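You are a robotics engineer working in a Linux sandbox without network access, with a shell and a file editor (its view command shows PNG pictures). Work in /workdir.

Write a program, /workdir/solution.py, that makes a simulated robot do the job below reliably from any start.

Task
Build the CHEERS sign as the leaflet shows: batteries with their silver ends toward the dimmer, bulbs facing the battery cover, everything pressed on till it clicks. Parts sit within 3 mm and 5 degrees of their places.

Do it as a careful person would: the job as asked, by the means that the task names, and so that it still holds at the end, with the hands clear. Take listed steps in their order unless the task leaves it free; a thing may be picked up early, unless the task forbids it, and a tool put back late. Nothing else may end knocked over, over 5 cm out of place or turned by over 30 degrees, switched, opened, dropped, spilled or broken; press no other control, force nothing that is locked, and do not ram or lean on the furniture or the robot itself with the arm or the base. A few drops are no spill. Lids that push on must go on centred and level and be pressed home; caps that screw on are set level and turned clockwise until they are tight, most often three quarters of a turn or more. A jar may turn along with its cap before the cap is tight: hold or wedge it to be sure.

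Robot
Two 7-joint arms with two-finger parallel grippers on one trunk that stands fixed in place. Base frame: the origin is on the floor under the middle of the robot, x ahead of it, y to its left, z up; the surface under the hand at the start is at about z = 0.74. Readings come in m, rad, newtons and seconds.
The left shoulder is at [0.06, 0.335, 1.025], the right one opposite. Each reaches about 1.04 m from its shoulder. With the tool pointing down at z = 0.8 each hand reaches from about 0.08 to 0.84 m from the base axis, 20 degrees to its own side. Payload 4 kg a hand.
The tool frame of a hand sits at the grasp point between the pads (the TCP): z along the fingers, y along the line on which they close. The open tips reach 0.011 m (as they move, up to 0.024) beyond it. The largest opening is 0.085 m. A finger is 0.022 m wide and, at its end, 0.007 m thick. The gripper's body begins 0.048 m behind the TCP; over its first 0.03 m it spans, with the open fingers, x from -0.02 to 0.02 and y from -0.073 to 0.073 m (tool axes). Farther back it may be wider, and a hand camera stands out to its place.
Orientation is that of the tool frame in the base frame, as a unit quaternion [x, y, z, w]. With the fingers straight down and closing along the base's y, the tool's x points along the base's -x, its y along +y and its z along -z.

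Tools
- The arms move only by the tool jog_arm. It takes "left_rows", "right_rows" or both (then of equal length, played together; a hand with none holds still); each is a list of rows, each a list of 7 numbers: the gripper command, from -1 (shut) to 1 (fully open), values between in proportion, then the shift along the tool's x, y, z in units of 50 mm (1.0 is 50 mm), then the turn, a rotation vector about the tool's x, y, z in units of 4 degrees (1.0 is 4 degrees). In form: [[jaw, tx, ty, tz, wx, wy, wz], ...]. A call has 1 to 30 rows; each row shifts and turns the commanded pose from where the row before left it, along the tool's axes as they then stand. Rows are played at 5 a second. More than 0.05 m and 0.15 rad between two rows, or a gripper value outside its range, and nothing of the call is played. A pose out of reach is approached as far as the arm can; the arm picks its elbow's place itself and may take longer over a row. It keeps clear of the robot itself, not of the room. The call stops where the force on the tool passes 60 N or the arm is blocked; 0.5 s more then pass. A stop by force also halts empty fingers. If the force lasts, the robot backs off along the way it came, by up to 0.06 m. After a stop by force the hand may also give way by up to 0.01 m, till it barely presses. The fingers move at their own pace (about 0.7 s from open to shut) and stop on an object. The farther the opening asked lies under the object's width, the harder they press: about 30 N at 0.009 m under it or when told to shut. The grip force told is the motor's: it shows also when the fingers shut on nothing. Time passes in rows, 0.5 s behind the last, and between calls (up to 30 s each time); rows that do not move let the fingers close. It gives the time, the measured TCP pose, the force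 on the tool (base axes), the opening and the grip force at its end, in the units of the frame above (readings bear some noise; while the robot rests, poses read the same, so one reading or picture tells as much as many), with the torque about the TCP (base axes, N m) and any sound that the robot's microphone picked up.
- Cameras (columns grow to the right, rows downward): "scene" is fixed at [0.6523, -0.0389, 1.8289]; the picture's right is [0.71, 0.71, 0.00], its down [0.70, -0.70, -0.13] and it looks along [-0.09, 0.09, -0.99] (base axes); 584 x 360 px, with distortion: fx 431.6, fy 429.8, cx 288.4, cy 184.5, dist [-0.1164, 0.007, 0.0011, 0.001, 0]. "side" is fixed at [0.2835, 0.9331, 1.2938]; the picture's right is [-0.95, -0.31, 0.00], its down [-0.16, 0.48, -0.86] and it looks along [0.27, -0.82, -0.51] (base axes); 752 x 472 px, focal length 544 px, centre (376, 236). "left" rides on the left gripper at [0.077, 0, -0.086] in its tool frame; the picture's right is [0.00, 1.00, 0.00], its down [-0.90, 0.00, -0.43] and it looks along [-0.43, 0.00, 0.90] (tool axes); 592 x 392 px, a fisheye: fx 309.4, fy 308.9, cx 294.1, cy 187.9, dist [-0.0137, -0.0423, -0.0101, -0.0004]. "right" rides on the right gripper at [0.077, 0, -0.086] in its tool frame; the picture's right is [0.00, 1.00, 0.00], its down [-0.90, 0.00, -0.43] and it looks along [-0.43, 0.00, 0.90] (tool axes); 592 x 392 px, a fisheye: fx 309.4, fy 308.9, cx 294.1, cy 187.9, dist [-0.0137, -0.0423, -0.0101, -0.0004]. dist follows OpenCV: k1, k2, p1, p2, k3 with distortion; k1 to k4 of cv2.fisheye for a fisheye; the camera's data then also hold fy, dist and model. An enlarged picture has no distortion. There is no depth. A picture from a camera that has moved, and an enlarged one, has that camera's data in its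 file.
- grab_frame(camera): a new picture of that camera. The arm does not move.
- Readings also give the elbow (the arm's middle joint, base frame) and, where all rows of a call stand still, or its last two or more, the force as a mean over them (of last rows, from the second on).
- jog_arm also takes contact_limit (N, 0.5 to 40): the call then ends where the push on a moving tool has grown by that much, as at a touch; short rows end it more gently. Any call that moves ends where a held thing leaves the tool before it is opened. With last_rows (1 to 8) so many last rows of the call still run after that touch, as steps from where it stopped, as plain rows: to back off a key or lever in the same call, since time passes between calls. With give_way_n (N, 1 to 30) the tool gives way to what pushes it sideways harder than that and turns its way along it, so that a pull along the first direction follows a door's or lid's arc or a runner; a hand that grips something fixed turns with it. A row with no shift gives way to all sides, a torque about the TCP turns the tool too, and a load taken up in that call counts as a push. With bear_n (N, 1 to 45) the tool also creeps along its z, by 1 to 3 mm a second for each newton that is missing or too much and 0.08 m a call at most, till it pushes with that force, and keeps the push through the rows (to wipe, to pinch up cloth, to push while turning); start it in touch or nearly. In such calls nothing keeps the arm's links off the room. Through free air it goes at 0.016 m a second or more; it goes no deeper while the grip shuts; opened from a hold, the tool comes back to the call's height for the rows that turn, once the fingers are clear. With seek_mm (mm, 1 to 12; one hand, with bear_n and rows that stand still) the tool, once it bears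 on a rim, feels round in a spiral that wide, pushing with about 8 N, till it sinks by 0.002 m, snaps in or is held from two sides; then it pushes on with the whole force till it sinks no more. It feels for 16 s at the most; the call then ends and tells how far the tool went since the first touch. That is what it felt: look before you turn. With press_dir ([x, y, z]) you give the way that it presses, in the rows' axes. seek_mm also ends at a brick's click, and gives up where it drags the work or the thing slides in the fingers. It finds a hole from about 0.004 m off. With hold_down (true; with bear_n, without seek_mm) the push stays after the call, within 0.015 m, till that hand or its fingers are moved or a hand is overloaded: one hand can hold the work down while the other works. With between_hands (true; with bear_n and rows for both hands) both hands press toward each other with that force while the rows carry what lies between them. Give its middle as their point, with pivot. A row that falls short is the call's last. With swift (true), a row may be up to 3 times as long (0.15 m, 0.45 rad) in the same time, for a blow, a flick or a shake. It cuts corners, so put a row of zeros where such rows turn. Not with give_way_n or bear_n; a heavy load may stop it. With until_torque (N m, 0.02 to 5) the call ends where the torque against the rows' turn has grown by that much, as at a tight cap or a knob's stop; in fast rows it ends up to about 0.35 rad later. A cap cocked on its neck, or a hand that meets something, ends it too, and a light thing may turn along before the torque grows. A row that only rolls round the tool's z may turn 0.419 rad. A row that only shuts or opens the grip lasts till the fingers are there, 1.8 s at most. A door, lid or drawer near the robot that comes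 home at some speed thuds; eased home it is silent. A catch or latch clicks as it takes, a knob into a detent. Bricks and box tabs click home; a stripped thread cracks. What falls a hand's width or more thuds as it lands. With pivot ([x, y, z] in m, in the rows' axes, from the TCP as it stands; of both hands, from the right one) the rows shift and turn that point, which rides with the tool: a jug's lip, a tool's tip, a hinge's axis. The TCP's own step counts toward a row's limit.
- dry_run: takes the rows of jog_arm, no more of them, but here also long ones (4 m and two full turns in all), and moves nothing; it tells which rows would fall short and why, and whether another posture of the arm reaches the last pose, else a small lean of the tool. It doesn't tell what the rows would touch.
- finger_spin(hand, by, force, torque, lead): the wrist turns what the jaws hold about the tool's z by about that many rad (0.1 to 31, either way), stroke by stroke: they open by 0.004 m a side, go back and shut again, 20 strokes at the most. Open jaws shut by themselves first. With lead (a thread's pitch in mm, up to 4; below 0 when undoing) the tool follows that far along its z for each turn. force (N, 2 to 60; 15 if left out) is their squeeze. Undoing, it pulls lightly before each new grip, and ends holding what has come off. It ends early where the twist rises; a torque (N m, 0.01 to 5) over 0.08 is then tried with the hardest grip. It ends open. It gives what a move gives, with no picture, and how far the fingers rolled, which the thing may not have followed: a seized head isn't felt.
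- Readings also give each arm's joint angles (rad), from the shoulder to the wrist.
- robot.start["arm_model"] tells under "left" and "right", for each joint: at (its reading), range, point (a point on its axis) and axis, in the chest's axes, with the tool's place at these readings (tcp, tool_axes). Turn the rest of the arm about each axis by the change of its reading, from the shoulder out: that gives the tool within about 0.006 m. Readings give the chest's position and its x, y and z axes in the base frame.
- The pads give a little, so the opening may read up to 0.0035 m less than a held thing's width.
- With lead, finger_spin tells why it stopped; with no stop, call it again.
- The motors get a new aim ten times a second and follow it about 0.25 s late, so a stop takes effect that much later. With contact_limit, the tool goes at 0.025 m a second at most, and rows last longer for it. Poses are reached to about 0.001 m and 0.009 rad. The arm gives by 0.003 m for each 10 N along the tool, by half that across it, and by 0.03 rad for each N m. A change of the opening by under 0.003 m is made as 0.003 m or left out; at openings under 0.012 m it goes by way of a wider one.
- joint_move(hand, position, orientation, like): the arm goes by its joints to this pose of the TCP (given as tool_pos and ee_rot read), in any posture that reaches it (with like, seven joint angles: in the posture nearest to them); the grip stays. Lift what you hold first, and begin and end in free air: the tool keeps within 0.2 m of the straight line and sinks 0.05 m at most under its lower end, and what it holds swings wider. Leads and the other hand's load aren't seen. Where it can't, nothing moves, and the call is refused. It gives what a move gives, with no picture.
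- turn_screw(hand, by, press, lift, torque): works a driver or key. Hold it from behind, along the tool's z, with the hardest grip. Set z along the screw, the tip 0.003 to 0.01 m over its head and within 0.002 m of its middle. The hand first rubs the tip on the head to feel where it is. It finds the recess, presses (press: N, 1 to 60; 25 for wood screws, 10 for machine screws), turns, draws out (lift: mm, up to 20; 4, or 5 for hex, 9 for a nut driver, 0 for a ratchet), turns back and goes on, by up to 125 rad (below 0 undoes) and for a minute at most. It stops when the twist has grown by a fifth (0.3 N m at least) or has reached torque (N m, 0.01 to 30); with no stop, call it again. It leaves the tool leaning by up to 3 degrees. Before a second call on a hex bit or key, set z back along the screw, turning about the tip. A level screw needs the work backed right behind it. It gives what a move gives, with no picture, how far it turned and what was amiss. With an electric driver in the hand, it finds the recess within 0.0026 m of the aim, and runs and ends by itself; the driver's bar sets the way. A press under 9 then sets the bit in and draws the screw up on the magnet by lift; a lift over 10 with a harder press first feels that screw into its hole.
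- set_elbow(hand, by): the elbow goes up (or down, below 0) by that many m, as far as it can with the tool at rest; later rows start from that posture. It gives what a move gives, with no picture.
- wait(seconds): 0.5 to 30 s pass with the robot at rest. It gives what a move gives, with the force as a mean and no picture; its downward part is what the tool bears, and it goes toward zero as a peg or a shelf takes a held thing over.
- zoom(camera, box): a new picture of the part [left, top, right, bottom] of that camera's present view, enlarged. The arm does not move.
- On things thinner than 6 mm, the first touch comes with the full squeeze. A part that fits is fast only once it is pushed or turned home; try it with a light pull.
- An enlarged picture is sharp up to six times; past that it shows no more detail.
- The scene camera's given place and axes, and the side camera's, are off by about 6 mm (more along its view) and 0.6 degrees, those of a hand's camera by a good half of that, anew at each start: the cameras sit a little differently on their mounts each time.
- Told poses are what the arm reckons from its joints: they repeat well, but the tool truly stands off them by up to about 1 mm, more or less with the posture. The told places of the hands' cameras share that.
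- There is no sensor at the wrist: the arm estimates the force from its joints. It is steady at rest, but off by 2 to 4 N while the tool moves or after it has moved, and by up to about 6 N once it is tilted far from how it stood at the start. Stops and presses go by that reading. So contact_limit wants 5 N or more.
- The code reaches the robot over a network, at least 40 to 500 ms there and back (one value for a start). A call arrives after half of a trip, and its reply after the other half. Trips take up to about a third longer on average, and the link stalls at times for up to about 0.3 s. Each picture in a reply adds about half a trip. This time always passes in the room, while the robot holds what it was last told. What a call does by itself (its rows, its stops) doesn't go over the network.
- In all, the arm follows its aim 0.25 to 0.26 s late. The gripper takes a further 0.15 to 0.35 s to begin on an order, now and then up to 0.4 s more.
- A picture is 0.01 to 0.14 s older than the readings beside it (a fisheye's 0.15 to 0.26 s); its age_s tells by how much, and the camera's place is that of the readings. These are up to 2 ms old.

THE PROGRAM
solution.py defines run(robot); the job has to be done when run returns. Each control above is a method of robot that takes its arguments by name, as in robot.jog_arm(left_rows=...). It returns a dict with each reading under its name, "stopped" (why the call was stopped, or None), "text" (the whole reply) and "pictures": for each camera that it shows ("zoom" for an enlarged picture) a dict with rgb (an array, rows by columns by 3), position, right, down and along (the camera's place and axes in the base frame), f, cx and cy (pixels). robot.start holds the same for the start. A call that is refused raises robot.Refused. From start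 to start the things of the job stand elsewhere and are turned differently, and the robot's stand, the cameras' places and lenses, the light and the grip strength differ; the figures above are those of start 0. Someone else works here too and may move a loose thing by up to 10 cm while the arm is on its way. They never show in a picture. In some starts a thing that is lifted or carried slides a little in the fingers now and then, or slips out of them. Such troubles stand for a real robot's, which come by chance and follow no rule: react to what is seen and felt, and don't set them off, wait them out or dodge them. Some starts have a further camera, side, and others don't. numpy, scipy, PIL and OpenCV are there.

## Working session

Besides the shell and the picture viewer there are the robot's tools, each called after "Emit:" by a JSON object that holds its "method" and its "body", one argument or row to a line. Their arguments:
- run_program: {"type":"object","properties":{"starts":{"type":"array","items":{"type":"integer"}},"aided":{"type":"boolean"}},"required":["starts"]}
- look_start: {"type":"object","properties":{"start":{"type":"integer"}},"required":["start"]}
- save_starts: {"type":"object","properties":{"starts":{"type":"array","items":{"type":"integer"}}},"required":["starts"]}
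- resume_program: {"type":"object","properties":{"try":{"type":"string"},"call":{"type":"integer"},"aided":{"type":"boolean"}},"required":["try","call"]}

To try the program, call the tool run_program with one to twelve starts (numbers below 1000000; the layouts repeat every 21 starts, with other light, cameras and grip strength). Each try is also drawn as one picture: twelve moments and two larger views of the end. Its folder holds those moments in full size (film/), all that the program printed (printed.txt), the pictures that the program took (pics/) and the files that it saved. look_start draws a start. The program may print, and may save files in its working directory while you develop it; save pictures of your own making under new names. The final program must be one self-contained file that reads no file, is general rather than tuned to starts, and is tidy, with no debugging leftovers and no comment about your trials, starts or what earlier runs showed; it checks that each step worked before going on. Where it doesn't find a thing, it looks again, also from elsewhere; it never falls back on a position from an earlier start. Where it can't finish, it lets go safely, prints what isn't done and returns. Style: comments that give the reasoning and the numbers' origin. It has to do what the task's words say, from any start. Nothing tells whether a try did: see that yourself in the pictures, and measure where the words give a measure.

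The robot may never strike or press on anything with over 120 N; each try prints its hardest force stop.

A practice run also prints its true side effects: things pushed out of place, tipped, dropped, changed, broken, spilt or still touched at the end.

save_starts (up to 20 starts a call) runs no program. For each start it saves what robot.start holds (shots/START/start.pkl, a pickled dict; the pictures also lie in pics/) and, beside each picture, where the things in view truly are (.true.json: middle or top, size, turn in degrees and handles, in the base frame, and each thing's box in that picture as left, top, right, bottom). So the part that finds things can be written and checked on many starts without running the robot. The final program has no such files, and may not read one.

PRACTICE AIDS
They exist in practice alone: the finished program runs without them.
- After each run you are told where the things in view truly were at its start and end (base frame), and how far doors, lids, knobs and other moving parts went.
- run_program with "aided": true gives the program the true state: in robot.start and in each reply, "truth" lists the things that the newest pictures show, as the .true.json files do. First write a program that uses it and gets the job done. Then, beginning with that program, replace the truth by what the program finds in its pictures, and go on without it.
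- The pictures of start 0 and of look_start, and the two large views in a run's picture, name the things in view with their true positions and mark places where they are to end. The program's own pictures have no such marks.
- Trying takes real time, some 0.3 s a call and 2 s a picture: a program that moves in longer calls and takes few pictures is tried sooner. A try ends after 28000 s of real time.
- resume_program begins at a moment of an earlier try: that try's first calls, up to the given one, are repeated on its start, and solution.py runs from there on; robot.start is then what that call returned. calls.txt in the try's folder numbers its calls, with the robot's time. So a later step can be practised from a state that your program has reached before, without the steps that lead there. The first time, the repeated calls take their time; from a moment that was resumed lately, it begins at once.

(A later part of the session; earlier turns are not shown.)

Emit:
{"method": "run_program", "body": {
  "starts": [72,73,77,80,81,82,84,85,96,97,99,100]
}}

```text
start 72: the program ran to its end; ended at 1580 s after 783 calls; force stops 0; side effects: none; picture: runs/026_start72/film.png
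truly, at the start (base frame, m): battery middle [0.822, 0.226, 0.747], turned -98.0 degrees; battery middle [0.397, 0.083, 0.747], turned -164.0 degrees; battery middle [0.781, 0.383, 0.747], turned -85.0 degrees; battery cover middle [0.73, 0.286, 0.751], turned -86.0 degrees; dimmer knob middle [0.645, 0.055, 0.749], turned -45.0 degrees; shamrock middle [0.646, -0.147, 0.751], turned 109.0 degrees; c letter middle [0.369, 0.015, 0.751], turned -92.0 degrees; h letter middle [0.77, 0.529, 0.751], turned -73.0 degrees; e letter middle [0.478, 0.598, 0.751], turned 45.0 degrees; e letter middle [0.525, -0.088, 0.751], turned 4.0 degrees; r letter middle [0.41, 0.405, 0.751], turned 78.0 degrees; s letter middle [0.564, 0.716, 0.751], turned -15.0 degrees; shamrock middle [0.672, -0.019, 0.751], turned -26.0 degrees; sign base middle [0.555, 0.25, 0.762], turned -90.0 degrees; cell rest middle [0.665, 0.25, 0.743], turned -90.0 degrees
truly, at the end (base frame, m): battery middle [0.532, 0.235, 0.777], turned -89.0 degrees; battery middle [0.531, 0.293, 0.777], turned -90.0 degrees; battery middle [0.532, 0.351, 0.777], turned -90.0 degrees; battery cover middle [0.531, 0.293, 0.778], turned -90.0 degrees; dimmer knob middle [0.531, 0.12, 0.775], turned -42.0 degrees; shamrock middle [0.582, 0.061, 0.802], turned -90.0 degrees; c letter middle [0.582, 0.385, 0.804], turned -90.0 degrees; h letter middle [0.582, 0.331, 0.804], turned -90.0 degrees; e letter middle [0.582, 0.277, 0.804], turned -90.0 degrees; e letter middle [0.582, 0.223, 0.804], turned -90.0 degrees; r letter middle [0.582, 0.169, 0.804], turned -90.0 degrees; s letter middle [0.582, 0.115, 0.804], turned -89.0 degrees; shamrock middle [0.582, 0.439, 0.802], turned -90.0 degrees; sign base middle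 [0.555, 0.25, 0.762], turned -90.0 degrees; cell rest middle [0.665, 0.25, 0.743], turned -90.0 degrees
[843] Setback: the H has slid too far in the fingers
[950] Setback: the E has slipped out of the fingers
[1580] END pictures 109

start 73: the program ran to its end; ended at 1714 s after 762 calls; force stops 0; side effects: none; picture: runs/026_start73/film.png
truly, at the start (base frame, m): battery middle [0.456, 0.063, 0.747], turned -1.0 degrees; battery middle [0.777, 0.304, 0.747], turned 66.0 degrees; battery middle [0.722, -0.222, 0.747], turned 151.0 degrees; battery cover middle [0.8, 0.056, 0.751], turned 77.0 degrees; dimmer knob middle [0.735, -0.075, 0.749], turned 61.0 degrees; shamrock middle [0.55, -0.325, 0.751], turned 177.0 degrees; c letter middle [0.4, -0.288, 0.751], turned -44.0 degrees; h letter middle [0.464, 0.166, 0.751], turned -111.0 degrees; e letter middle [0.601, 0.625, 0.751], turned 125.0 degrees; e letter middle [0.466, -0.186, 0.751], turned -79.0 degrees; r letter middle [0.415, 0.258, 0.751], turned 6.0 degrees; s letter middle [0.73, 0.449, 0.751], turned 125.0 degrees; shamrock middle [0.483, -0.061, 0.751], turned -69.0 degrees; sign base middle [0.605, 0.15, 0.762], turned -90.0 degrees; cell rest middle [0.715, 0.15, 0.743], turned -90.0 degrees
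truly, at the end (base frame, m): battery middle [0.582, 0.193, 0.777], turned -90.0 degrees; battery middle [0.581, 0.251, 0.777], turned -90.0 degrees; battery middle [0.581, 0.135, 0.777], turned -90.0 degrees; battery cover middle [0.581, 0.193, 0.778], turned 90.0 degrees; dimmer knob middle [0.581, 0.02, 0.775], turned 59.0 degrees; shamrock middle [0.632, -0.039, 0.802], turned -90.0 degrees; c letter middle [0.632, 0.285, 0.804], turned -90.0 degrees; h letter middle [0.632, 0.231, 0.804], turned -90.0 degrees; e letter middle [0.632, 0.123, 0.804], turned -90.0 degrees; e letter middle [0.632, 0.177, 0.804], turned -90.0 degrees; r letter middle [0.632, 0.069, 0.804], turned -90.0 degrees; s letter middle [0.632, 0.015, 0.804], turned -90.0 degrees; shamrock middle [0.632, 0.339, 0.802], turned -90.0 degrees; sign base middle [0.605, 0.15, 0.762], turned -90.0 degrees
[1714] END pictures 98

start 77: the program ran to its end; ended at 1486 s after 749 calls; force stops 0; side effects: none; picture: runs/026_start77/film.png
truly, at the start (base frame, m): battery middle [0.708, 0.467, 0.747], turned 25.0 degrees; battery middle [0.479, -0.05, 0.747], turned -12.0 degrees; battery middle [0.774, 0.087, 0.747], turned 83.0 degrees; battery cover middle [0.813, 0.308, 0.751], turned -86.0 degrees; dimmer knob middle [0.825, 0.011, 0.749], turned 20.0 degrees; shamrock middle [0.707, -0.089, 0.751], turned 157.0 degrees; c letter middle [0.453, 0.018, 0.751], turned -102.0 degrees; h letter middle [0.741, 0.54, 0.751], turned 31.0 degrees; e letter middle [0.468, 0.37, 0.751], turned 6.0 degrees; e letter middle [0.456, 0.197, 0.751], turned -139.0 degrees; r letter middle [0.737, 0.609, 0.751], turned 78.0 degrees; s letter middle [0.483, 0.571, 0.751],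 turned -61.0 degrees; shamrock middle [0.605, -0.112, 0.751], turned -4.0 degrees; sign base middle [0.605, 0.25, 0.762], turned -90.0 degrees; cell rest middle [0.715, 0.309, 0.743], turned -85.0 degrees
truly, at the end (base frame, m): battery middle [0.581, 0.351, 0.777], turned -90.0 degrees; battery middle [0.581, 0.293, 0.777], turned -89.0 degrees; battery middle [0.581, 0.235, 0.777], turned -89.0 degrees; battery cover middle [0.581, 0.293, 0.778], turned -90.0 degrees; dimmer knob middle [0.581, 0.12, 0.775], turned 53.0 degrees; shamrock middle [0.632, 0.061, 0.802], turned -90.0 degrees; c letter middle [0.632, 0.385, 0.804], turned -90.0 degrees; h letter middle [0.632, 0.331, 0.804], turned -90.0 degrees; e letter middle [0.632, 0.277, 0.804], turned -90.0 degrees; e letter middle [0.632, 0.223, 0.804], turned -89.0 degrees; r letter middle [0.632, 0.169, 0.804], turned -90.0 degrees; s letter middle [0.632, 0.115, 0.804], turned -90.0 degrees; shamrock middle [0.632, 0.439, 0.802], turned -90.0 degrees; sign base middle [0.605, 0.25, 0.762], turned -90.0 degrees
[1486] END pictures 100

start 80: the program ran to its end; ended at 1602 s after 691 calls; force stops 0; side effects: none; picture: runs/026_start80/film.png
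truly, at the start (base frame, m): battery middle [0.638, 0.577, 0.747], turned -158.0 degrees; battery middle [0.672, -0.037, 0.747], turned 108.0 degrees; battery middle [0.45, 0.325, 0.747], turned -117.0 degrees; battery cover middle [0.728, 0.233, 0.751], turned -78.0 degrees; dimmer knob middle [0.673, 0.071, 0.749], turned 7.0 degrees; shamrock middle [0.751, -0.03, 0.751], turned 19.0 degrees; c letter middle [0.597, -0.069, 0.751], turned 47.0 degrees; h letter middle [0.752, 0.47, 0.751], turned -21.0 degrees; e letter middle [0.469, 0.728, 0.751], turned 75.0 degrees; e letter middle [0.393, -0.011, 0.751], turned -163.0 degrees; r letter middle [0.716, 0.415, 0.751], turned -120.0 degrees; s letter middle [0.381, 0.442, 0.751], turned 91.0 degrees; shamrock middle [0.662, -0.205, 0.751], turned 145.0 degrees; sign base middle [0.555, 0.25, 0.762], turned -90.0 degrees; cell rest middle [0.665, 0.25, 0.743], turned -90.0 degrees
truly, at the end (base frame, m): battery middle [0.531, 0.293, 0.777], turned -90.0 degrees; battery middle [0.531, 0.235, 0.777], turned -90.0 degrees; battery middle [0.531, 0.351, 0.777], turned -90.0 degrees; battery cover middle [0.531, 0.293, 0.778], turned -90.0 degrees; dimmer knob middle [0.531, 0.12, 0.775], turned -24.0 degrees; shamrock middle [0.582, 0.439, 0.802], turned -90.0 degrees; c letter middle [0.582, 0.385, 0.804], turned -90.0 degrees; h letter middle [0.582, 0.331, 0.804], turned -90.0 degrees; e letter middle [0.582, 0.223, 0.804], turned -90.0 degrees; e letter middle [0.582, 0.277, 0.804], turned -90.0 degrees; r letter middle [0.582, 0.169, 0.804], turned -90.0 degrees; s letter middle [0.582, 0.115, 0.804], turned -90.0 degrees; shamrock middle [0.582, 0.061, 0.802], turned -90.0 degrees; sign base middle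 [0.555, 0.25, 0.762], turned -90.0 degrees; cell rest middle [0.665, 0.25, 0.743], turned -90.0 degrees
[1602] END pictures 92

start 81: the program ran to its end; ended at 1562 s after 777 calls; force stops 0; side effects: none; picture: runs/026_start81/film.png
truly, at the start (base frame, m): battery middle [0.425, 0.161, 0.747], turned -129.0 degrees; battery middle [0.79, -0.086, 0.747], turned -76.0 degrees; battery middle [0.708, -0.354, 0.747], turned -41.0 degrees; battery cover middle [0.771, 0.072, 0.751], turned -83.0 degrees; dimmer knob middle [0.619, -0.263, 0.749], turned -118.0 degrees; shamrock middle [0.579, -0.418, 0.751], turned 147.0 degrees; c letter middle [0.403, -0.208, 0.751], turned -151.0 degrees; h letter middle [0.7, 0.255, 0.751], turned 49.0 degrees; e letter middle [0.538, 0.39, 0.751], turned 132.0 degrees; e letter middle [0.502, -0.253, 0.751], turned 131.0 degrees; r letter middle [0.413, 0.346, 0.751], turned -49.0 degrees; s letter middle [0.738, 0.367, 0.751], turned -146.0 degrees; shamrock middle [0.702, -0.237, 0.751], turned 171.0 degrees; sign base middle [0.605, 0.05, 0.762], turned -90.0 degrees; cell rest middle [0.715, 0.05, 0.743], turned -90.0 degrees
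truly, at the end (base frame, m): battery middle [0.581, 0.151, 0.777], turned -90.0 degrees; battery middle [0.581, 0.035, 0.777], turned -91.0 degrees; battery middle [0.581, 0.093, 0.777], turned -90.0 degrees; battery cover middle [0.581, 0.093, 0.778], turned -90.0 degrees; dimmer knob middle [0.581, -0.08, 0.775], turned -113.0 degrees; shamrock middle [0.632, -0.139, 0.802], turned -90.0 degrees; c letter middle [0.632, 0.185, 0.804], turned -90.0 degrees; h letter middle [0.632, 0.131, 0.804], turned -90.0 degrees; e letter middle [0.632, 0.077, 0.804], turned -90.0 degrees; e letter middle [0.632, 0.023, 0.804], turned -90.0 degrees; r letter middle [0.632, -0.031, 0.804], turned -90.0 degrees; s letter middle [0.632, -0.085, 0.804], turned -90.0 degrees; shamrock middle [0.632, 0.239, 0.802], turned -90.0 degrees
[494] Setback: the shamrock met something above the table
[617] Setback: the C met something above the table
[764] Setback: the fingers did not close on the H as they should
[770] Setback: the H is not where it was
[1197] Setback: the R has slipped out of the fingers
[1453] Setback: the shamrock has slipped out of the fingers
[1562] END pictures 103

start 82: the program ran to its end; ended at 1495 s after 698 calls; force stops 0; side effects: none; picture: runs/026_start82/film.png
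truly, at the start (base frame, m): battery middle [0.713, 0.407, 0.747], turned -24.0 degrees; battery middle [0.778, -0.047, 0.747], turned 173.0 degrees; battery middle [0.507, 0.071, 0.747], turned -156.0 degrees; battery cover middle [0.784, 0.131, 0.751], turned -87.0 degrees; dimmer knob middle [0.828, -0.148, 0.749], turned -22.0 degrees; shamrock middle [0.764, -0.283, 0.751], turned -19.0 degrees; c letter middle [0.721, -0.134, 0.751], turned -10.0 degrees; h letter middle [0.638, 0.573, 0.751], turned 87.0 degrees; e letter middle [0.385, 0.179, 0.751], turned 122.0 degrees; e letter middle [0.624, -0.274, 0.751], turned 126.0 degrees; r letter middle [0.414, 0.385, 0.751], turned 69.0 degrees; s letter middle [0.756, 0.296, 0.751], turned -10.0 degrees; shamrock middle [0.527, -0.329, 0.751], turned -2.0 degrees; sign base middle [0.605, 0.1, 0.762], turned -90.0 degrees; cell rest middle [0.715, 0.1, 0.743], turned -90.0 degrees
truly, at the end (base frame, m): battery middle [0.582, 0.143, 0.777], turned -89.0 degrees; battery middle [0.582, 0.085, 0.777], turned -90.0 degrees; battery middle [0.582, 0.201, 0.777], turned -90.0 degrees; battery cover middle [0.581, 0.143, 0.778], turned -90.0 degrees; dimmer knob middle [0.582, -0.03, 0.775], turned 26.0 degrees; shamrock middle [0.632, 0.289, 0.802], turned -90.0 degrees; c letter middle [0.632, 0.235, 0.804], turned -90.0 degrees; h letter middle [0.632, 0.181, 0.804], turned -90.0 degrees; e letter middle [0.632, 0.127, 0.804], turned -90.0 degrees; e letter middle [0.632, 0.073, 0.804], turned -90.0 degrees; r letter middle [0.633, 0.019, 0.804], turned -90.0 degrees; s letter middle [0.633, -0.035, 0.804], turned -90.0 degrees; shamrock middle [0.633, -0.089, 0.802], turned -90.0 degrees; sign base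 middle [0.605, 0.1, 0.762], turned -90.0 degrees
[187] Setback: the fingers did not close on the battery as they should
[202] Setback: the battery is not where it was
[1495] END pictures 96

start 84: the program ran to its end; ended at 1420 s after 716 calls; force stops 0; side effects: none; picture: runs/026_start84/film.png
truly, at the start (base frame, m): battery middle [0.633, 0.06, 0.747], turned -111.0 degrees; battery middle [0.577, 0.435, 0.747], turned 123.0 degrees; battery middle [0.438, 0.148, 0.747], turned -66.0 degrees; battery cover middle [0.729, 0.032, 0.751], turned 100.0 degrees; dimmer knob middle [0.463, 0.076, 0.749], turned 169.0 degrees; shamrock middle [0.475, -0.129, 0.751], turned -91.0 degrees; c letter middle [0.428, -0.022, 0.751], turned 163.0 degrees; h letter middle [0.661, 0.314, 0.751], turned -93.0 degrees; e letter middle [0.721, 0.401, 0.751], turned 33.0 degrees; e letter middle [0.58, -0.292, 0.751], turned -113.0 degrees; r letter middle [0.596, 0.516, 0.751], turned 72.0 degrees; s letter middle [0.423, 0.298, 0.751], turned -56.0 degrees; shamrock middle [0.345, -0.157, 0.751], turned 93.0 degrees; sign base middle [0.555, 0.15, 0.762], turned -90.0 degrees; cell rest middle [0.665, 0.15, 0.743], turned -90.0 degrees; leaflet middle [0.921, 0.209, 0.873], turned -93.0 degrees
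truly, at the end (base frame, m): battery middle [0.532, 0.135, 0.777], turned -90.0 degrees; battery middle [0.532, 0.193, 0.777], turned -90.0 degrees; battery middle [0.531, 0.251, 0.777], turned -90.0 degrees; battery cover middle [0.531, 0.193, 0.778], turned 90.0 degrees; dimmer knob middle [0.531, 0.02, 0.775], turned 155.0 degrees; shamrock middle [0.582, 0.339, 0.802], turned -90.0 degrees; c letter middle [0.582, 0.285, 0.804], turned -90.0 degrees; h letter middle [0.582, 0.231, 0.804], turned -90.0 degrees; e letter middle [0.582, 0.123, 0.804], turned -90.0 degrees; e letter middle [0.582, 0.177, 0.804], turned -90.0 degrees; r letter middle [0.582, 0.069, 0.804], turned -90.0 degrees; s letter middle [0.582, 0.015, 0.804], turned -90.0 degrees; shamrock middle [0.583, -0.039, 0.802], turned -90.0 degrees; sign base middle [0.555, 0.15, 0.762], turned -90.0 degrees
[1352] Setback: the shamrock has slipped out of the fingers
[1420] END pictures 104

start 85: the program ran to its end; ended at 1436 s after 728 calls; force stops 0; side effects: none; picture: runs/026_start85/film.png
truly, at the start (base frame, m): battery middle [0.74, 0.235, 0.747], turned 94.0 degrees; battery middle [0.775, -0.142, 0.747], turned -82.0 degrees; battery middle [0.786, 0.355, 0.747], turned 135.0 degrees; battery cover middle [0.778, 0.092, 0.751], turned -76.0 degrees; dimmer knob middle [0.443, 0.051, 0.749], turned 35.0 degrees; shamrock middle [0.762, -0.047, 0.751], turned 102.0 degrees; c letter middle [0.671, -0.148, 0.751], turned -178.0 degrees; h letter middle [0.492, 0.553, 0.751], turned -47.0 degrees; e letter middle [0.732, 0.463, 0.751], turned 12.0 degrees; e letter middle [0.477, -0.262, 0.751], turned 4.0 degrees; r letter middle [0.672, 0.353, 0.751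], turned 154.0 degrees; s letter middle [0.525, 0.42, 0.751], turned -164.0 degrees; shamrock middle [0.426, -0.379, 0.751], turned 109.0 degrees; sign base middle [0.555, 0.1, 0.762], turned -90.0 degrees; cell rest middle [0.665, 0.1, 0.743], turned -90.0 degrees
truly, at the end (base frame, m): battery middle [0.531, 0.201, 0.777], turned -90.0 degrees; battery middle [0.531, 0.085, 0.777], turned -90.0 degrees; battery middle [0.531, 0.143, 0.777], turned -90.0 degrees; battery cover middle [0.531, 0.143, 0.778], turned -90.0 degrees; dimmer knob middle [0.531, -0.03, 0.775], turned 51.0 degrees; shamrock middle [0.582, -0.089, 0.802], turned -90.0 degrees; c letter middle [0.582, 0.235, 0.804], turned -90.0 degrees; h letter middle [0.582, 0.181, 0.804], turned -89.0 degrees; e letter middle [0.582, 0.127, 0.804], turned -90.0 degrees; e letter middle [0.582, 0.073, 0.804], turned -90.0 degrees; r letter middle [0.582, 0.019, 0.804], turned -90.0 degrees; s letter middle [0.582, -0.035, 0.804], turned -90.0 degrees; shamrock middle [0.582, 0.289, 0.802], turned -90.0 degrees; sign base middle [0.555, 0.1, 0.762], turned -90.0 degrees
[475] Setback: the shamrock has slipped out of the fingers
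[671] Setback: the H has slipped out of the fingers
[1189] Setback: the shamrock has slipped out of the fingers
[1363] Setback: the shamrock has slid too far in the fingers
[1436] END pictures 101

start 96: the program ran to its end; ended at 2372 s after 970 calls; force stops 0; side effects: none; picture: runs/026_start96/film.png
truly, at the start (base frame, m): battery middle [0.573, 0.397, 0.747], turned 9.0 degrees; battery middle [0.656, -0.179, 0.747], turned 33.0 degrees; battery middle [0.477, 0.143, 0.747], turned 113.0 degrees; battery cover middle [0.768, 0.166, 0.751], turned -86.0 degrees; dimmer knob middle [0.698, -0.243, 0.749], turned -80.0 degrees; shamrock middle [0.534, -0.286, 0.751], turned -174.0 degrees; c letter middle [0.798, -0.315, 0.751], turned 168.0 degrees; h letter middle [0.643, 0.552, 0.751], turned 87.0 degrees; e letter middle [0.486, 0.513, 0.751], turned -84.0 degrees; e letter middle [0.745, -0.131, 0.751], turned 101.0 degrees; r letter middle [0.723, 0.391, 0.751], turned -16.0 degrees; s letter middle [0.479, 0.382, 0.751], turned 56.0 degrees; shamrock middle [0.429, 0.043, 0.751], turned 102.0 degrees; sign base middle [0.605, 0.1, 0.762], turned -90.0 degrees; cell rest middle [0.715, 0.1, 0.743], turned -90.0 degrees
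truly, at the end (base frame, m): battery middle [0.581, 0.143, 0.777], turned -90.0 degrees; battery middle [0.581, 0.085, 0.777], turned -90.0 degrees; battery middle [0.581, 0.201, 0.777], turned -90.0 degrees; battery cover middle [0.581, 0.143, 0.778], turned -90.0 degrees; dimmer knob middle [0.581, -0.03, 0.775], turned -81.0 degrees; shamrock middle [0.632, -0.089, 0.802], turned -90.0 degrees; c letter middle [0.632, 0.235, 0.804], turned -90.0 degrees; h letter middle [0.632, 0.181, 0.804], turned -90.0 degrees; e letter middle [0.632, 0.127, 0.804], turned -90.0 degrees; e letter middle [0.632, 0.073, 0.804], turned -90.0 degrees; r letter middle [0.632, 0.019, 0.804], turned -90.0 degrees; s letter middle [0.632, -0.035, 0.804], turned -90.0 degrees; shamrock middle [0.632, 0.289, 0.802], turned -90.0 degrees; sign base middle [0.605, 0.1, 0.762], turned -90.0 degrees
[354] Setback: the fingers did not close on the battery as they should
[370] Setback: the battery is not where it was
[404] Setback: the battery has slipped out of the fingers
[962] Setback: the C has slipped out of the fingers
[1020] Setback: the fingers did not close on the C as they should
[1057] Setback: the C is not where it was
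[1678] Setback: the E has slipped out of the fingers
[1898] Setback: the R has slipped out of the fingers
[2372] END pictures 139

start 97: the program ran to its end; ended at 1465 s after 732 calls; force stops 0; side effects: none; picture: runs/026_start97/film.png
truly, at the start (base frame, m): battery middle [0.692, -0.013, 0.747], turned -76.0 degrees; battery middle [0.745, -0.021, 0.747], turned -119.0 degrees; battery middle [0.789, 0.15, 0.747], turned -134.0 degrees; battery cover middle [0.709, 0.135, 0.751], turned -88.0 degrees; dimmer knob middle [0.665, -0.11, 0.749], turned 80.0 degrees; shamrock middle [0.526, -0.216, 0.751], turned 80.0 degrees; c letter middle [0.378, -0.196, 0.751], turned -17.0 degrees; h letter middle [0.533, 0.547, 0.751], turned -64.0 degrees; e letter middle [0.671, 0.437, 0.751], turned 148.0 degrees; e letter middle [0.43, 0.074, 0.751], turned -153.0 degrees; r letter middle [0.436, 0.31, 0.751], turned 104.0 degrees; s letter middle [0.642, 0.625, 0.751], turned -31.0 degrees; shamrock middle [0.513, -0.106, 0.751], turned -61.0 degrees; sign base middle [0.555, 0.2, 0.762], turned -90.0 degrees; cell rest middle [0.665, 0.2, 0.743], turned -90.0 degrees
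truly, at the end (base frame, m): battery middle [0.531, 0.301, 0.777], turned -90.0 degrees; battery middle [0.532, 0.185, 0.777], turned -90.0 degrees; battery middle [0.532, 0.243, 0.777], turned -90.0 degrees; battery cover middle [0.531, 0.243, 0.778], turned -90.0 degrees; dimmer knob middle [0.531, 0.07, 0.775], turned 84.0 degrees; shamrock middle [0.582, 0.011, 0.802], turned -90.0 degrees; c letter middle [0.582, 0.335, 0.804], turned -90.0 degrees; h letter middle [0.582, 0.281, 0.804], turned -90.0 degrees; e letter middle [0.582, 0.173, 0.804], turned -90.0 degrees; e letter middle [0.582, 0.227, 0.804], turned -90.0 degrees; r letter middle [0.582, 0.119, 0.804], turned -90.0 degrees; s letter middle [0.582, 0.065, 0.804], turned -90.0 degrees; shamrock middle [0.582, 0.389, 0.802], turned -90.0 degrees; sign base middle [0.555, 0.2, 0.762], turned -90.0 degrees; cell rest middle [0.665, 0.2, 0.743], turned -90.0 degrees
[1465] END pictures 96

start 99: the program ran to its end; ended at 1647 s after 835 calls; force stops 0; side effects: none; picture: runs/026_start99/film.png
truly, at the start (base frame, m): battery middle [0.756, 0.336, 0.747], turned 125.0 degrees; battery middle [0.75, 0.236, 0.747], turned 71.0 degrees; battery middle [0.453, 0.003, 0.747], turned 64.0 degrees; battery cover middle [0.745, 0.098, 0.751], turned -66.0 degrees; dimmer knob middle [0.757, -0.147, 0.749], turned 180.0 degrees; shamrock middle [0.363, -0.231, 0.751], turned -38.0 degrees; c letter middle [0.586, -0.196, 0.751], turned -70.0 degrees; h letter middle [0.462, 0.394, 0.751], turned -92.0 degrees; e letter middle [0.487, 0.482, 0.751], turned 81.0 degrees; e letter middle [0.469, -0.389, 0.751], turned -2.0 degrees; r letter middle [0.669, 0.329, 0.751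], turned 151.0 degrees; s letter middle [0.638, 0.465, 0.751], turned 100.0 degrees; shamrock middle [0.436, -0.089, 0.751], turned 111.0 degrees; sign base middle [0.555, 0.1, 0.762], turned -90.0 degrees; cell rest middle [0.665, 0.1, 0.743], turned -90.0 degrees
truly, at the end (base frame, m): battery middle [0.531, 0.085, 0.777], turned -90.0 degrees; battery middle [0.532, 0.143, 0.777], turned -90.0 degrees; battery middle [0.531, 0.201, 0.778], turned -91.0 degrees; battery cover middle [0.531, 0.143, 0.778], turned -90.0 degrees; dimmer knob middle [0.531, -0.03, 0.775], turned 162.0 degrees; shamrock middle [0.582, -0.089, 0.802], turned -90.0 degrees; c letter middle [0.582, 0.235, 0.804], turned -90.0 degrees; h letter middle [0.582, 0.181, 0.804], turned -90.0 degrees; e letter middle [0.582, 0.127, 0.804], turned -90.0 degrees; e letter middle [0.582, 0.073, 0.804], turned -89.0 degrees; r letter middle [0.582, 0.019, 0.804], turned -90.0 degrees; s letter middle [0.582, -0.035, 0.804], turned -90.0 degrees; shamrock middle [0.582, 0.289, 0.802], turned -90.0 degrees; sign base middle [0.555, 0.1, 0.762], turned -90.0 degrees
[752] Setback: the H has slipped out of the fingers
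[872] Setback: the H has slid too far in the fingers
[1500] Setback: the shamrock has slipped out of the fingers
[1530] Setback: the shamrock has slipped out of the fingers
[1647] END pictures 109

start 100: the program ran to its end; ended at 1618 s after 814 calls; force stops 0; side effects: none; picture: runs/026_start100/film.png
truly, at the start (base frame, m): battery middle [0.453, 0.115, 0.747], turned 106.0 degrees; battery middle [0.775, 0.452, 0.747], turned -60.0 degrees; battery middle [0.739, -0.038, 0.747], turned -119.0 degrees; battery cover middle [0.782, 0.199, 0.751], turned -94.0 degrees; dimmer knob middle [0.498, 0.145, 0.749], turned -129.0 degrees; shamrock middle [0.497, -0.104, 0.751], turned -88.0 degrees; c letter middle [0.399, -0.144, 0.751], turned 103.0 degrees; h letter middle [0.655, 0.441, 0.751], turned 87.0 degrees; e letter middle [0.491, 0.367, 0.751], turned 98.0 degrees; e letter middle [0.627, -0.18, 0.751], turned -20.0 degrees; r letter middle [0.564, 0.569, 0.751], turned 158.0 degrees; s letter middle [0.537, 0.408, 0.751], turned 68.0 degrees; shamrock middle [0.745, -0.173, 0.751], turned -37.0 degrees; sign base middle [0.605, 0.15, 0.762], turned -90.0 degrees; cell rest middle [0.715, 0.15, 0.743], turned -90.0 degrees
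truly, at the end (base frame, m): battery middle [0.581, 0.251, 0.777], turned -90.0 degrees; battery middle [0.582, 0.135, 0.777], turned -90.0 degrees; battery middle [0.581, 0.193, 0.777], turned -90.0 degrees; battery cover middle [0.581, 0.193, 0.778], turned -90.0 degrees; dimmer knob middle [0.581, 0.02, 0.775], turned -119.0 degrees; shamrock middle [0.632, 0.339, 0.802], turned -90.0 degrees; c letter middle [0.632, 0.285, 0.804], turned -90.0 degrees; h letter middle [0.632, 0.231, 0.804], turned -90.0 degrees; e letter middle [0.632, 0.123, 0.804], turned -90.0 degrees; e letter middle [0.632, 0.177, 0.804], turned -90.0 degrees; r letter middle [0.632, 0.069, 0.804], turned -90.0 degrees; s letter middle [0.632, 0.015, 0.804], turned -90.0 degrees; shamrock middle [0.633, -0.039, 0.802], turned -90.0 degrees; sign base middle [0.605, 0.15, 0.762], turned -90.0 degrees
[477] Setback: the shamrock has slipped out of the fingers
[615] Setback: the C has slipped out of the fingers
[825] Setback: the base did not look as expected, and has been located anew
[933] Setback: the E has slipped out of the fingers
[987] Setback: the E met something above the table
[1230] Setback: the R has slipped out of the fingers
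[1618] END pictures 114
```

```bash
cd /workdir && export OMP_NUM_THREADS=1; grep -c "pop" runs/026_*/log.txt | grep -v ":0"; for d in runs/026_*; do echo -n "${d#runs/026_}: "; awk '/FIT knob/{f=1} /confirmed/{f=0} f' $d/log.txt | grep -E "lower h|   press|pop" | tail -n +2| sed 's/  */ /g; s/^\[[^]]*\]//; s/err.*//' | tr '\n' ';' | cut -c1-200; echo; done | grep .; python lg.py 026_start96 940 1200 | grep -v "press 10" | cut -c1-160; python lg.py 026_start100 780 1030 | grep -v "press 10"| cut -c1-160; python lg.py 026_start81 470 640 | grep -v "press 10"| cut -c1-160
```

```text
start100:  lower h 1.8 False ; press 10 {} False [-0.2 -0.3 1.6]; press 25 {} True [-0.3 -0.4 0.1];
start72:  lower h 1.3 False ; press 10 {} False [0.5 0.2 1.2]; press 25 {} True [ 0.7 0.3 -1.1];
start73:  lower h 1.7 False ; press 10 {} False [0.4 0.2 1.5]; press 25 {} True [ 0.9 0.1 -1.6];
start77:  lower h 2.4 False ; press 10 {} False [-0. -0.3 2.2]; press 25 {} True [-0. -0.2 -1.8];
start80:  lower h 1.9 False ; press 10 {} False [-0.1 0.1 1.7]; press 25 {} True [-0.1 0.3 0.5];
start81:  lower h 1.3 False ; press 10 {} False [0.7 0.1 1.1]; press 25 {} True [ 0.9 -0.5 -2.3];
start82:  lower h 1.1 False ; press 10 {} False [-0.4 -0.3 1. ]; press 25 {} True [-0.7 -0.2 -0.5];
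start84:  lower h 1.4 False ; press 10 {} False [-1. -0.2 1.3]; press 25 {} True [-0.3 0.3 -2.7];
start85:  lower h 1.2 False ; press 10 {} False [-0.6 -0.2 1.1]; press 25 {} True [-0.6 -0.3 -3.1];
start96:  lower h 2.4 False ; press 10 {} False [ 0.9 -0.3 2.3]; press 25 {} True [ 1.2 0. -1.4];
start97:  lower h 7.7 False ; press 10 {} False [0.2 0. 1.7]; press 25 {} True [ 0.8 -0.1 -2.6];
start99:  lower h 1.0 False ; press 10 {} False [ 0.2 -0.1 0.8]; press 25 {} True [ 0.5 -0.2 -2.6];
== runs/026_start96
[ 955.7] PUT C [456. 179.9 778. ] yaw 180.0 std
[ 960.4] ~ joint_move {} stopped (left hand): the held thing left the tool; the commanded pose is now the measured one
[ 962.4] !! Setback: the C has slipped out of the fingers
[ 962.4] SEARCH C 2
[ 978.6] v72 - lost rest [715.5 102.1 743. ] yaw 90.4 std
[ 978.6] v72 + new C [522.3 143.9 763.1] yaw -97.0 up [ 1. 0. -0.02] 1.00 0.93
[ 978.6] v72 + new rest [717.3 102.1 743. ] yaw 90.4 std 1.00 0.89
[ 978.6] search -> True
[ 978.6] TAKE left C [522.3 143.9 763.1] yaw -97.0 up [ 1. 0. -0.02] pinch 4 slant 10 lean 6 open 22
[1019.5] !! Setback: the fingers did not close on the C as they should
[1021.4] TAKE right C [522.4 143.4 763.1] yaw -96.6 up [ 1. 0. -0.02] pinch 4 slant 10 lean -6 open 22
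[1057.0] v74 * moved C [534.4 144.2 763.1] yaw -90.7 up [ 1. 0. -0.02] [12. 0.8 0. ]
[1057.0] !! Setback: the C is not where it was
[1057.0] TAKE left C [534.4 144.2 763.1] yaw -90.7 up [ 1. 0. -0.02] pinch 3 slant 1 lean -1 open 85
[1093.0] PUT C [455.9 260.8 763.1] yaw -60.0 up [ 1. 0. -0.02]
[1110.9] TAKE left C [455.9 260.8 763.1] yaw -60.0 up [ 1. 0. -0.02] pinch 4 slant 33 lean 0 open 32
[1135.8] PUT C [455.9 260.8 778. ] yaw 30.0 std
[1160.6] IDENTIFY C [455.9 260.8 778. ] yaw 30.0 std
[1175.4] TAKE left C [455.7 260.6 778. ] yaw 29.8 std pinch 0 slant 8 lean 0 open 32
== runs/026_start100
[ 784.0] PUT H [455.9 269.5 778. ] yaw 180.0 std
[ 784.0] ~ refused joint_move it found no way there; nothing moved
[ 806.9] TAKE left H [455.9 269.5 778. ] yaw 180.0 std pinch 0 slant 0 lean 0 open 32
[ 820.8] v69 base False [ 0. -0. 0. 0. 0. 0.] 0.11 0.33
[ 824.6] !! Setback: the base did not look as expected, and has been located anew
[ 824.6] TAKE left H [455.9 269.5 778. ] yaw 180.0 std pinch 0 slant 16 lean 0 open 32
[ 877.9] TAKE right E [ 626.3 -180.1 750.6] yaw -20.5 down pinch 1 slant 33 lean 0 open 61
[ 905.8] PUT E [454.5 71.2 778. ] yaw -150.0 std
[ 927.9] ~ jog_arm {'contact_limit': 6} stopped in row 14 (right hand): the held thing left the tool; the commanded pose is now the measured one
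[ 933.0] !! Setback: the E has slipped out of the fingers
[ 934.0] SEARCH E 2
[ 945.3] v77 + new E [475.3 37.8 750.6] yaw -147.6 up [ 0. -1. -0.03] 1.00 0.90
[ 945.3] search -> True
[ 945.3] TAKE left E [475.3 37.8 750.6] yaw -147.6 up [ 0. -1. -0.03] pinch 1 slant 33 lean 0 open 61
[ 966.5] PUT E [454.6 151.7 778. ] yaw 0.0 std
[ 987.4] lower h 9.9 False err [0.7 0.3] [ 0.3 -0. 0.1]
[ 987.4] !! Setback: the E met something above the table
[ 988.4] PUT E [456. 232.2 778. ] yaw 0.0 std
[ 991.3] v80 grip [-2.2 0.6 17.4] d [-2.6 0.7 -0.1] [ 0. -0.4 0.1] 0.78 0.70 w 46.7 UNTRUSTED
[1000.4] lower h 7.8 False err [-0.6 0. ] [0.3 0.2 0. ]
[1003.8] TAKE left E [456. 232.2 778. ] yaw 0.0 std pinch 0 slant 0 lean 0 open 32
== runs/026_start81
[ 472.0] PUT shamrock [456.4 90.1 776.2] yaw 180.0 std
[ 493.7] lower h 10.5 False err [-0.4 0.5] [-0. -0.1 -0. ]
[ 493.7] !! Setback: the shamrock met something above the table
[ 494.8] PUT shamrock [455.6 209.6 776.2] yaw 180.0 std
[ 498.1] v43 grip [-2.7 -0.1 17.6] d [-2.4 -0. -0. ] [-0. -0. 0.1] 0.75 0.73 w 46.6 UNTRUSTED
[ 508.3] lower h 8.4 False err [0.2 0.5] [ 0.3 -0.1 0.2]
[ 511.5] TAKE left shamrock [455.6 209.6 776.2] yaw 180.0 std pinch 0 slant 0 lean 0 open 32
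[ 568.7] TAKE right C [ 403.5 -208.8 750.6] yaw -150.8 down pinch 1 slant 33 lean 0 open 61
[ 593.9] PUT C [455. 49.9 778. ] yaw 180.0 std
[ 617.0] lower h 9.9 False err [ 0.5 -0.2] [ 0. -0.3 0. ]
[ 617.0] !! Setback: the C met something above the table
[ 618.1] PUT C [425. 129. 778.] yaw -150.0 std
[ 634.9] lower h 9.8 False err [ 0.1 -0. ] [0.4 0.3 0.5]
[ 638.4] TAKE left C [425. 129. 778.] yaw -150.0 std pinch 0 slant 0 lean 0 open 32
```

```bash
cd /workdir && cat t3.py truth.py; ls
```

```text
from dev import *
import truth
ORDER=[("battery",shift(x,y,37)@turn('y',90)) for x,y in HOLDERS]+[("cover",shift(*HOLDERS[1],26)),("knob",shift(*DIMMER,26))]+[(k,shift(*s,26)) for k,s in zip(["shamrock",*"CHEERS","shamrock"],SOCKETS)]
class R: pass
def sim(i,verbose=False,jit=0):
    r=R(); r.start=pickle.load(open(f'shots/{i}/start.pkl','rb'))
    arms=[Arm(r,'left'),Arm(r,'right')]; tb=Table(k for k,_ in STEPS); tb.things=[tthing(t) for t in truth.things(i)]
    for t in tb.things:
        if t.kind in FIGURES: t.pose=raised(t.pose,740-carry(t.pose,CORNERS[t.kind])[:,2].min())
    tb.base=next((t for t in tb.things if t.kind=='base'),None)
    if tb.base is None:
        tb.base=Thing('base',shift(605,150,740)@turn('z',-90)); tb.things+=[tb.base,Thing('rest',shift(715,150,740)@turn('z',-90))]
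    if jit:
        rng=np.random.default_rng(jit+i)
        for t in tb.loose():
            for _ in range(20):
                a=rng.uniform(0,6.28); P=shift(*(t.middle+rng.uniform(0,100)*np.array([np.cos(a),np.sin(a),0])))@turn('z',rng.uniform(-40,40))@shift(*-t.middle)@t.pose
                if Relief([o for o in tb.things if o is not t],1).clearance(P,thing_skin(t.kind))>-3 and rng.random()<.3 and P[0,3]<tb.base.pose[0,3]+230: t.pose=P; break
    pl=Planner(arms,tb)
    for a in arms: a.joints=pl.PARKED
    out=[];t0=time.time();tmax=0;trav=0;nl=0
    for kind,seat in ORDER:
        s=kind[:3]+':'
        for n in range(6):
            t1=time.time(); m=pl.plan(kind,tb.base.pose@seat); tmax=max(tmax,time.time()-t1)
            if m is None: s+='FAIL'; break
            g=m.grasp; a=g.arm; o=pl.other(a)
            try:
                w=[o.joints]+pl.way(o,pl.PARKED,gripper_skin(85,0),pl.airspace()); o.joints=pl.PARKED; trav+=abs(np.diff(w,axis=0)).max(1).sum()
                w=[a.joints]+pl.way(a,g.joints,g.skin,pl.airspace()); a.joints=g.joints; trav+=abs(np.diff(w,axis=0)).max(1).sum(); nl+=len(w)-1
                w=[a.joints]+pl.way(a,m.joints,g.laden_skin,pl.airspace(g.thing)); a.joints=m.joints; trav+=abs(np.diff(w,axis=0)).max(1).sum(); nl+=len(w)-1
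            except Setback:
                s+='NOWAY'; print('noway',kind,a.side,'o',o.joints,'a',a.joints,'pick',g.joints,'put',m.joints,'\n',o.chain(o.joints)[1][0][[3,6,9]].round().tolist(),a.chain(a.joints)[1][0][[3,6,9]].round().tolist(),tb.base.pose[:2,3])
                return
            lean=np.degrees(np.arcsin(abs(g.tool[2,1])))
            s+=('' if g.thing.kind==kind else '('+g.thing.kind+')')+a.side[0].upper()+str(PINCHES[g.thing.kind].index(g.pinch))+('/%d'%round(lean) if lean>3 else '')+{7:'',5:'t',3.5:'T',2.5:'TT'}.get((g.opening-g.pinch.width)/2,'')
            if verbose: print(kind,a.side,g.pinch,'slant',round(slant(g.tool)),round(slant(m.target@inv(g.grip))),g.thing.middle,Thing(g.thing.kind,m.target).middle,g.joints,m.joints)
            g.thing.pose=m.target
            if m.final: g.thing.seat=seat; break
        out.append(s)
    print(i,' '.join(out),'| %.0fs max %.1f trav %.0f legs %d'%(time.time()-t0,tmax,trav/.33,nl),flush=True)
if __name__=='__main__':
    for i in eval(sys.argv[1]): sim(i,len(sys.argv)>2 and sys.argv[2]=='v',int(sys.argv[3]) if len(sys.argv)>3 else 0)
import json,glob,numpy as np
def things(i):
    out=[]
    for f in sorted(glob.glob(f'shots/{i}/pics/*.true.json')):
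        for t in json.load(open(f))['things']:
            if not any(t['name']==o['name'] and t['centre']==o['centre'] for o in out): out.append(t)
    return out
ba.py
build.sh
cal0_left.npy
cal0_left2.npy
cmp_src.pkl
cmp_src_025.pkl
colstats.pkl
crop.py
cs.py
cs2.py
dev.py
e1.py
e2.py
e3.py
ed.py
faces.pkl
faces2.pkl
faceup.pkl
fr.py
fr2.py
fr3.py
grid.py
jm.py
kn.py
kn2.py
kn3.py
kn4.py
kn5.py
lay.py
layouts.pkl
lg.py
lib0.py
mont.py
mounts008.pkl
o3.txt
ortho.py
pics
runs
shapefit.py
shapeobs.pkl
shots
sol_022.py
sol_025.py
sol_026.py
solution.py
src
src_012
src_016
src_017
src_018
src_019
src_020
src_021
src_022
src_025
src_026
start0
stats.py
sv.py
sv2.py
t1.py
t10.py
t11.py
t12.py
t13.py
t14.py
t15.py
t16.py
t17.py
t18.py
t19.py
t2.py
t20.py
t21.py
t22.py
t23.py
t24.py
t25.py
t26.py
t27.py
t28.py
t29.py
t3.py
t30.py
t31.py
t32.py
t33.py
t34.py
t35.py
t36.py
t37.py
t38.py
t39.py
t4.py
t5.py
t6.py
t7.py
t8.py
t9.py
tb.py
te.py
tg.py
tg2.py
tg3.py
tp.py
tr.py
truth.py
tz.py
v
wd.py
```

```bash
cd /workdir && ls && wc -l src/*.py && cat build.sh && diff -rq src src_026 && echo same
```

```text
ba.py
build.sh
cal0_left.npy
cal0_left2.npy
cmp_src.pkl
cmp_src_025.pkl
colstats.pkl
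crop.py
cs.py
cs2.py
dev.py
e1.py
e2.py
e3.py
ed.py
faces.pkl
faces2.pkl
faceup.pkl
fr.py
fr2.py
fr3.py
grid.py
jm.py
kn.py
kn2.py
kn3.py
kn4.py
kn5.py
lay.py
layouts.pkl
lg.py
lib0.py
mont.py
mounts008.pkl
o3.txt
ortho.py
pics
runs
shapefit.py
shapeobs.pkl
shots
sol_022.py
sol_025.py
sol_026.py
solution.py
src
src_012
src_016
src_017
src_018
src_019
src_020
src_021
src_022
src_025
src_026
start0
stats.py
sv.py
sv2.py
t1.py
t10.py
t11.py
t12.py
t13.py
t14.py
t15.py
t16.py
t17.py
t18.py
t19.py
t2.py
t20.py
t21.py
t22.py
t23.py
t24.py
t25.py
t26.py
t27.py
t28.py
t29.py
t3.py
t30.py
t31.py
t32.py
t33.py
t34.py
t35.py
t36.py
t37.py
t38.py
t39.py
t4.py
t5.py
t6.py
t7.py
t8.py
t9.py
tb.py
te.py
tg.py
tg2.py
tg3.py
tp.py
tr.py
truth.py
tz.py
v
wd.py
    94 src/exp_core.py
    96 src/p1_geometry.py
   191 src/p2_shapes.py
   424 src/p3_vision.py
   332 src/p4_table.py
   131 src/p5_arm.py
   383 src/p6_planner.py
   466 src/p7_job.py
    24 src/z_collect.py
   116 src/z_dev.py
  2257 total
cd /workdir; if [ "$1" = final ]; then cat src/p[0-9]_*.py > solution.py; else cat src/p[0-9]_*.py src/z_dev.py > solution.py; fi; python -c "import ast;ast.parse(open('solution.py').read())"; wc -l solution.py
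same
```

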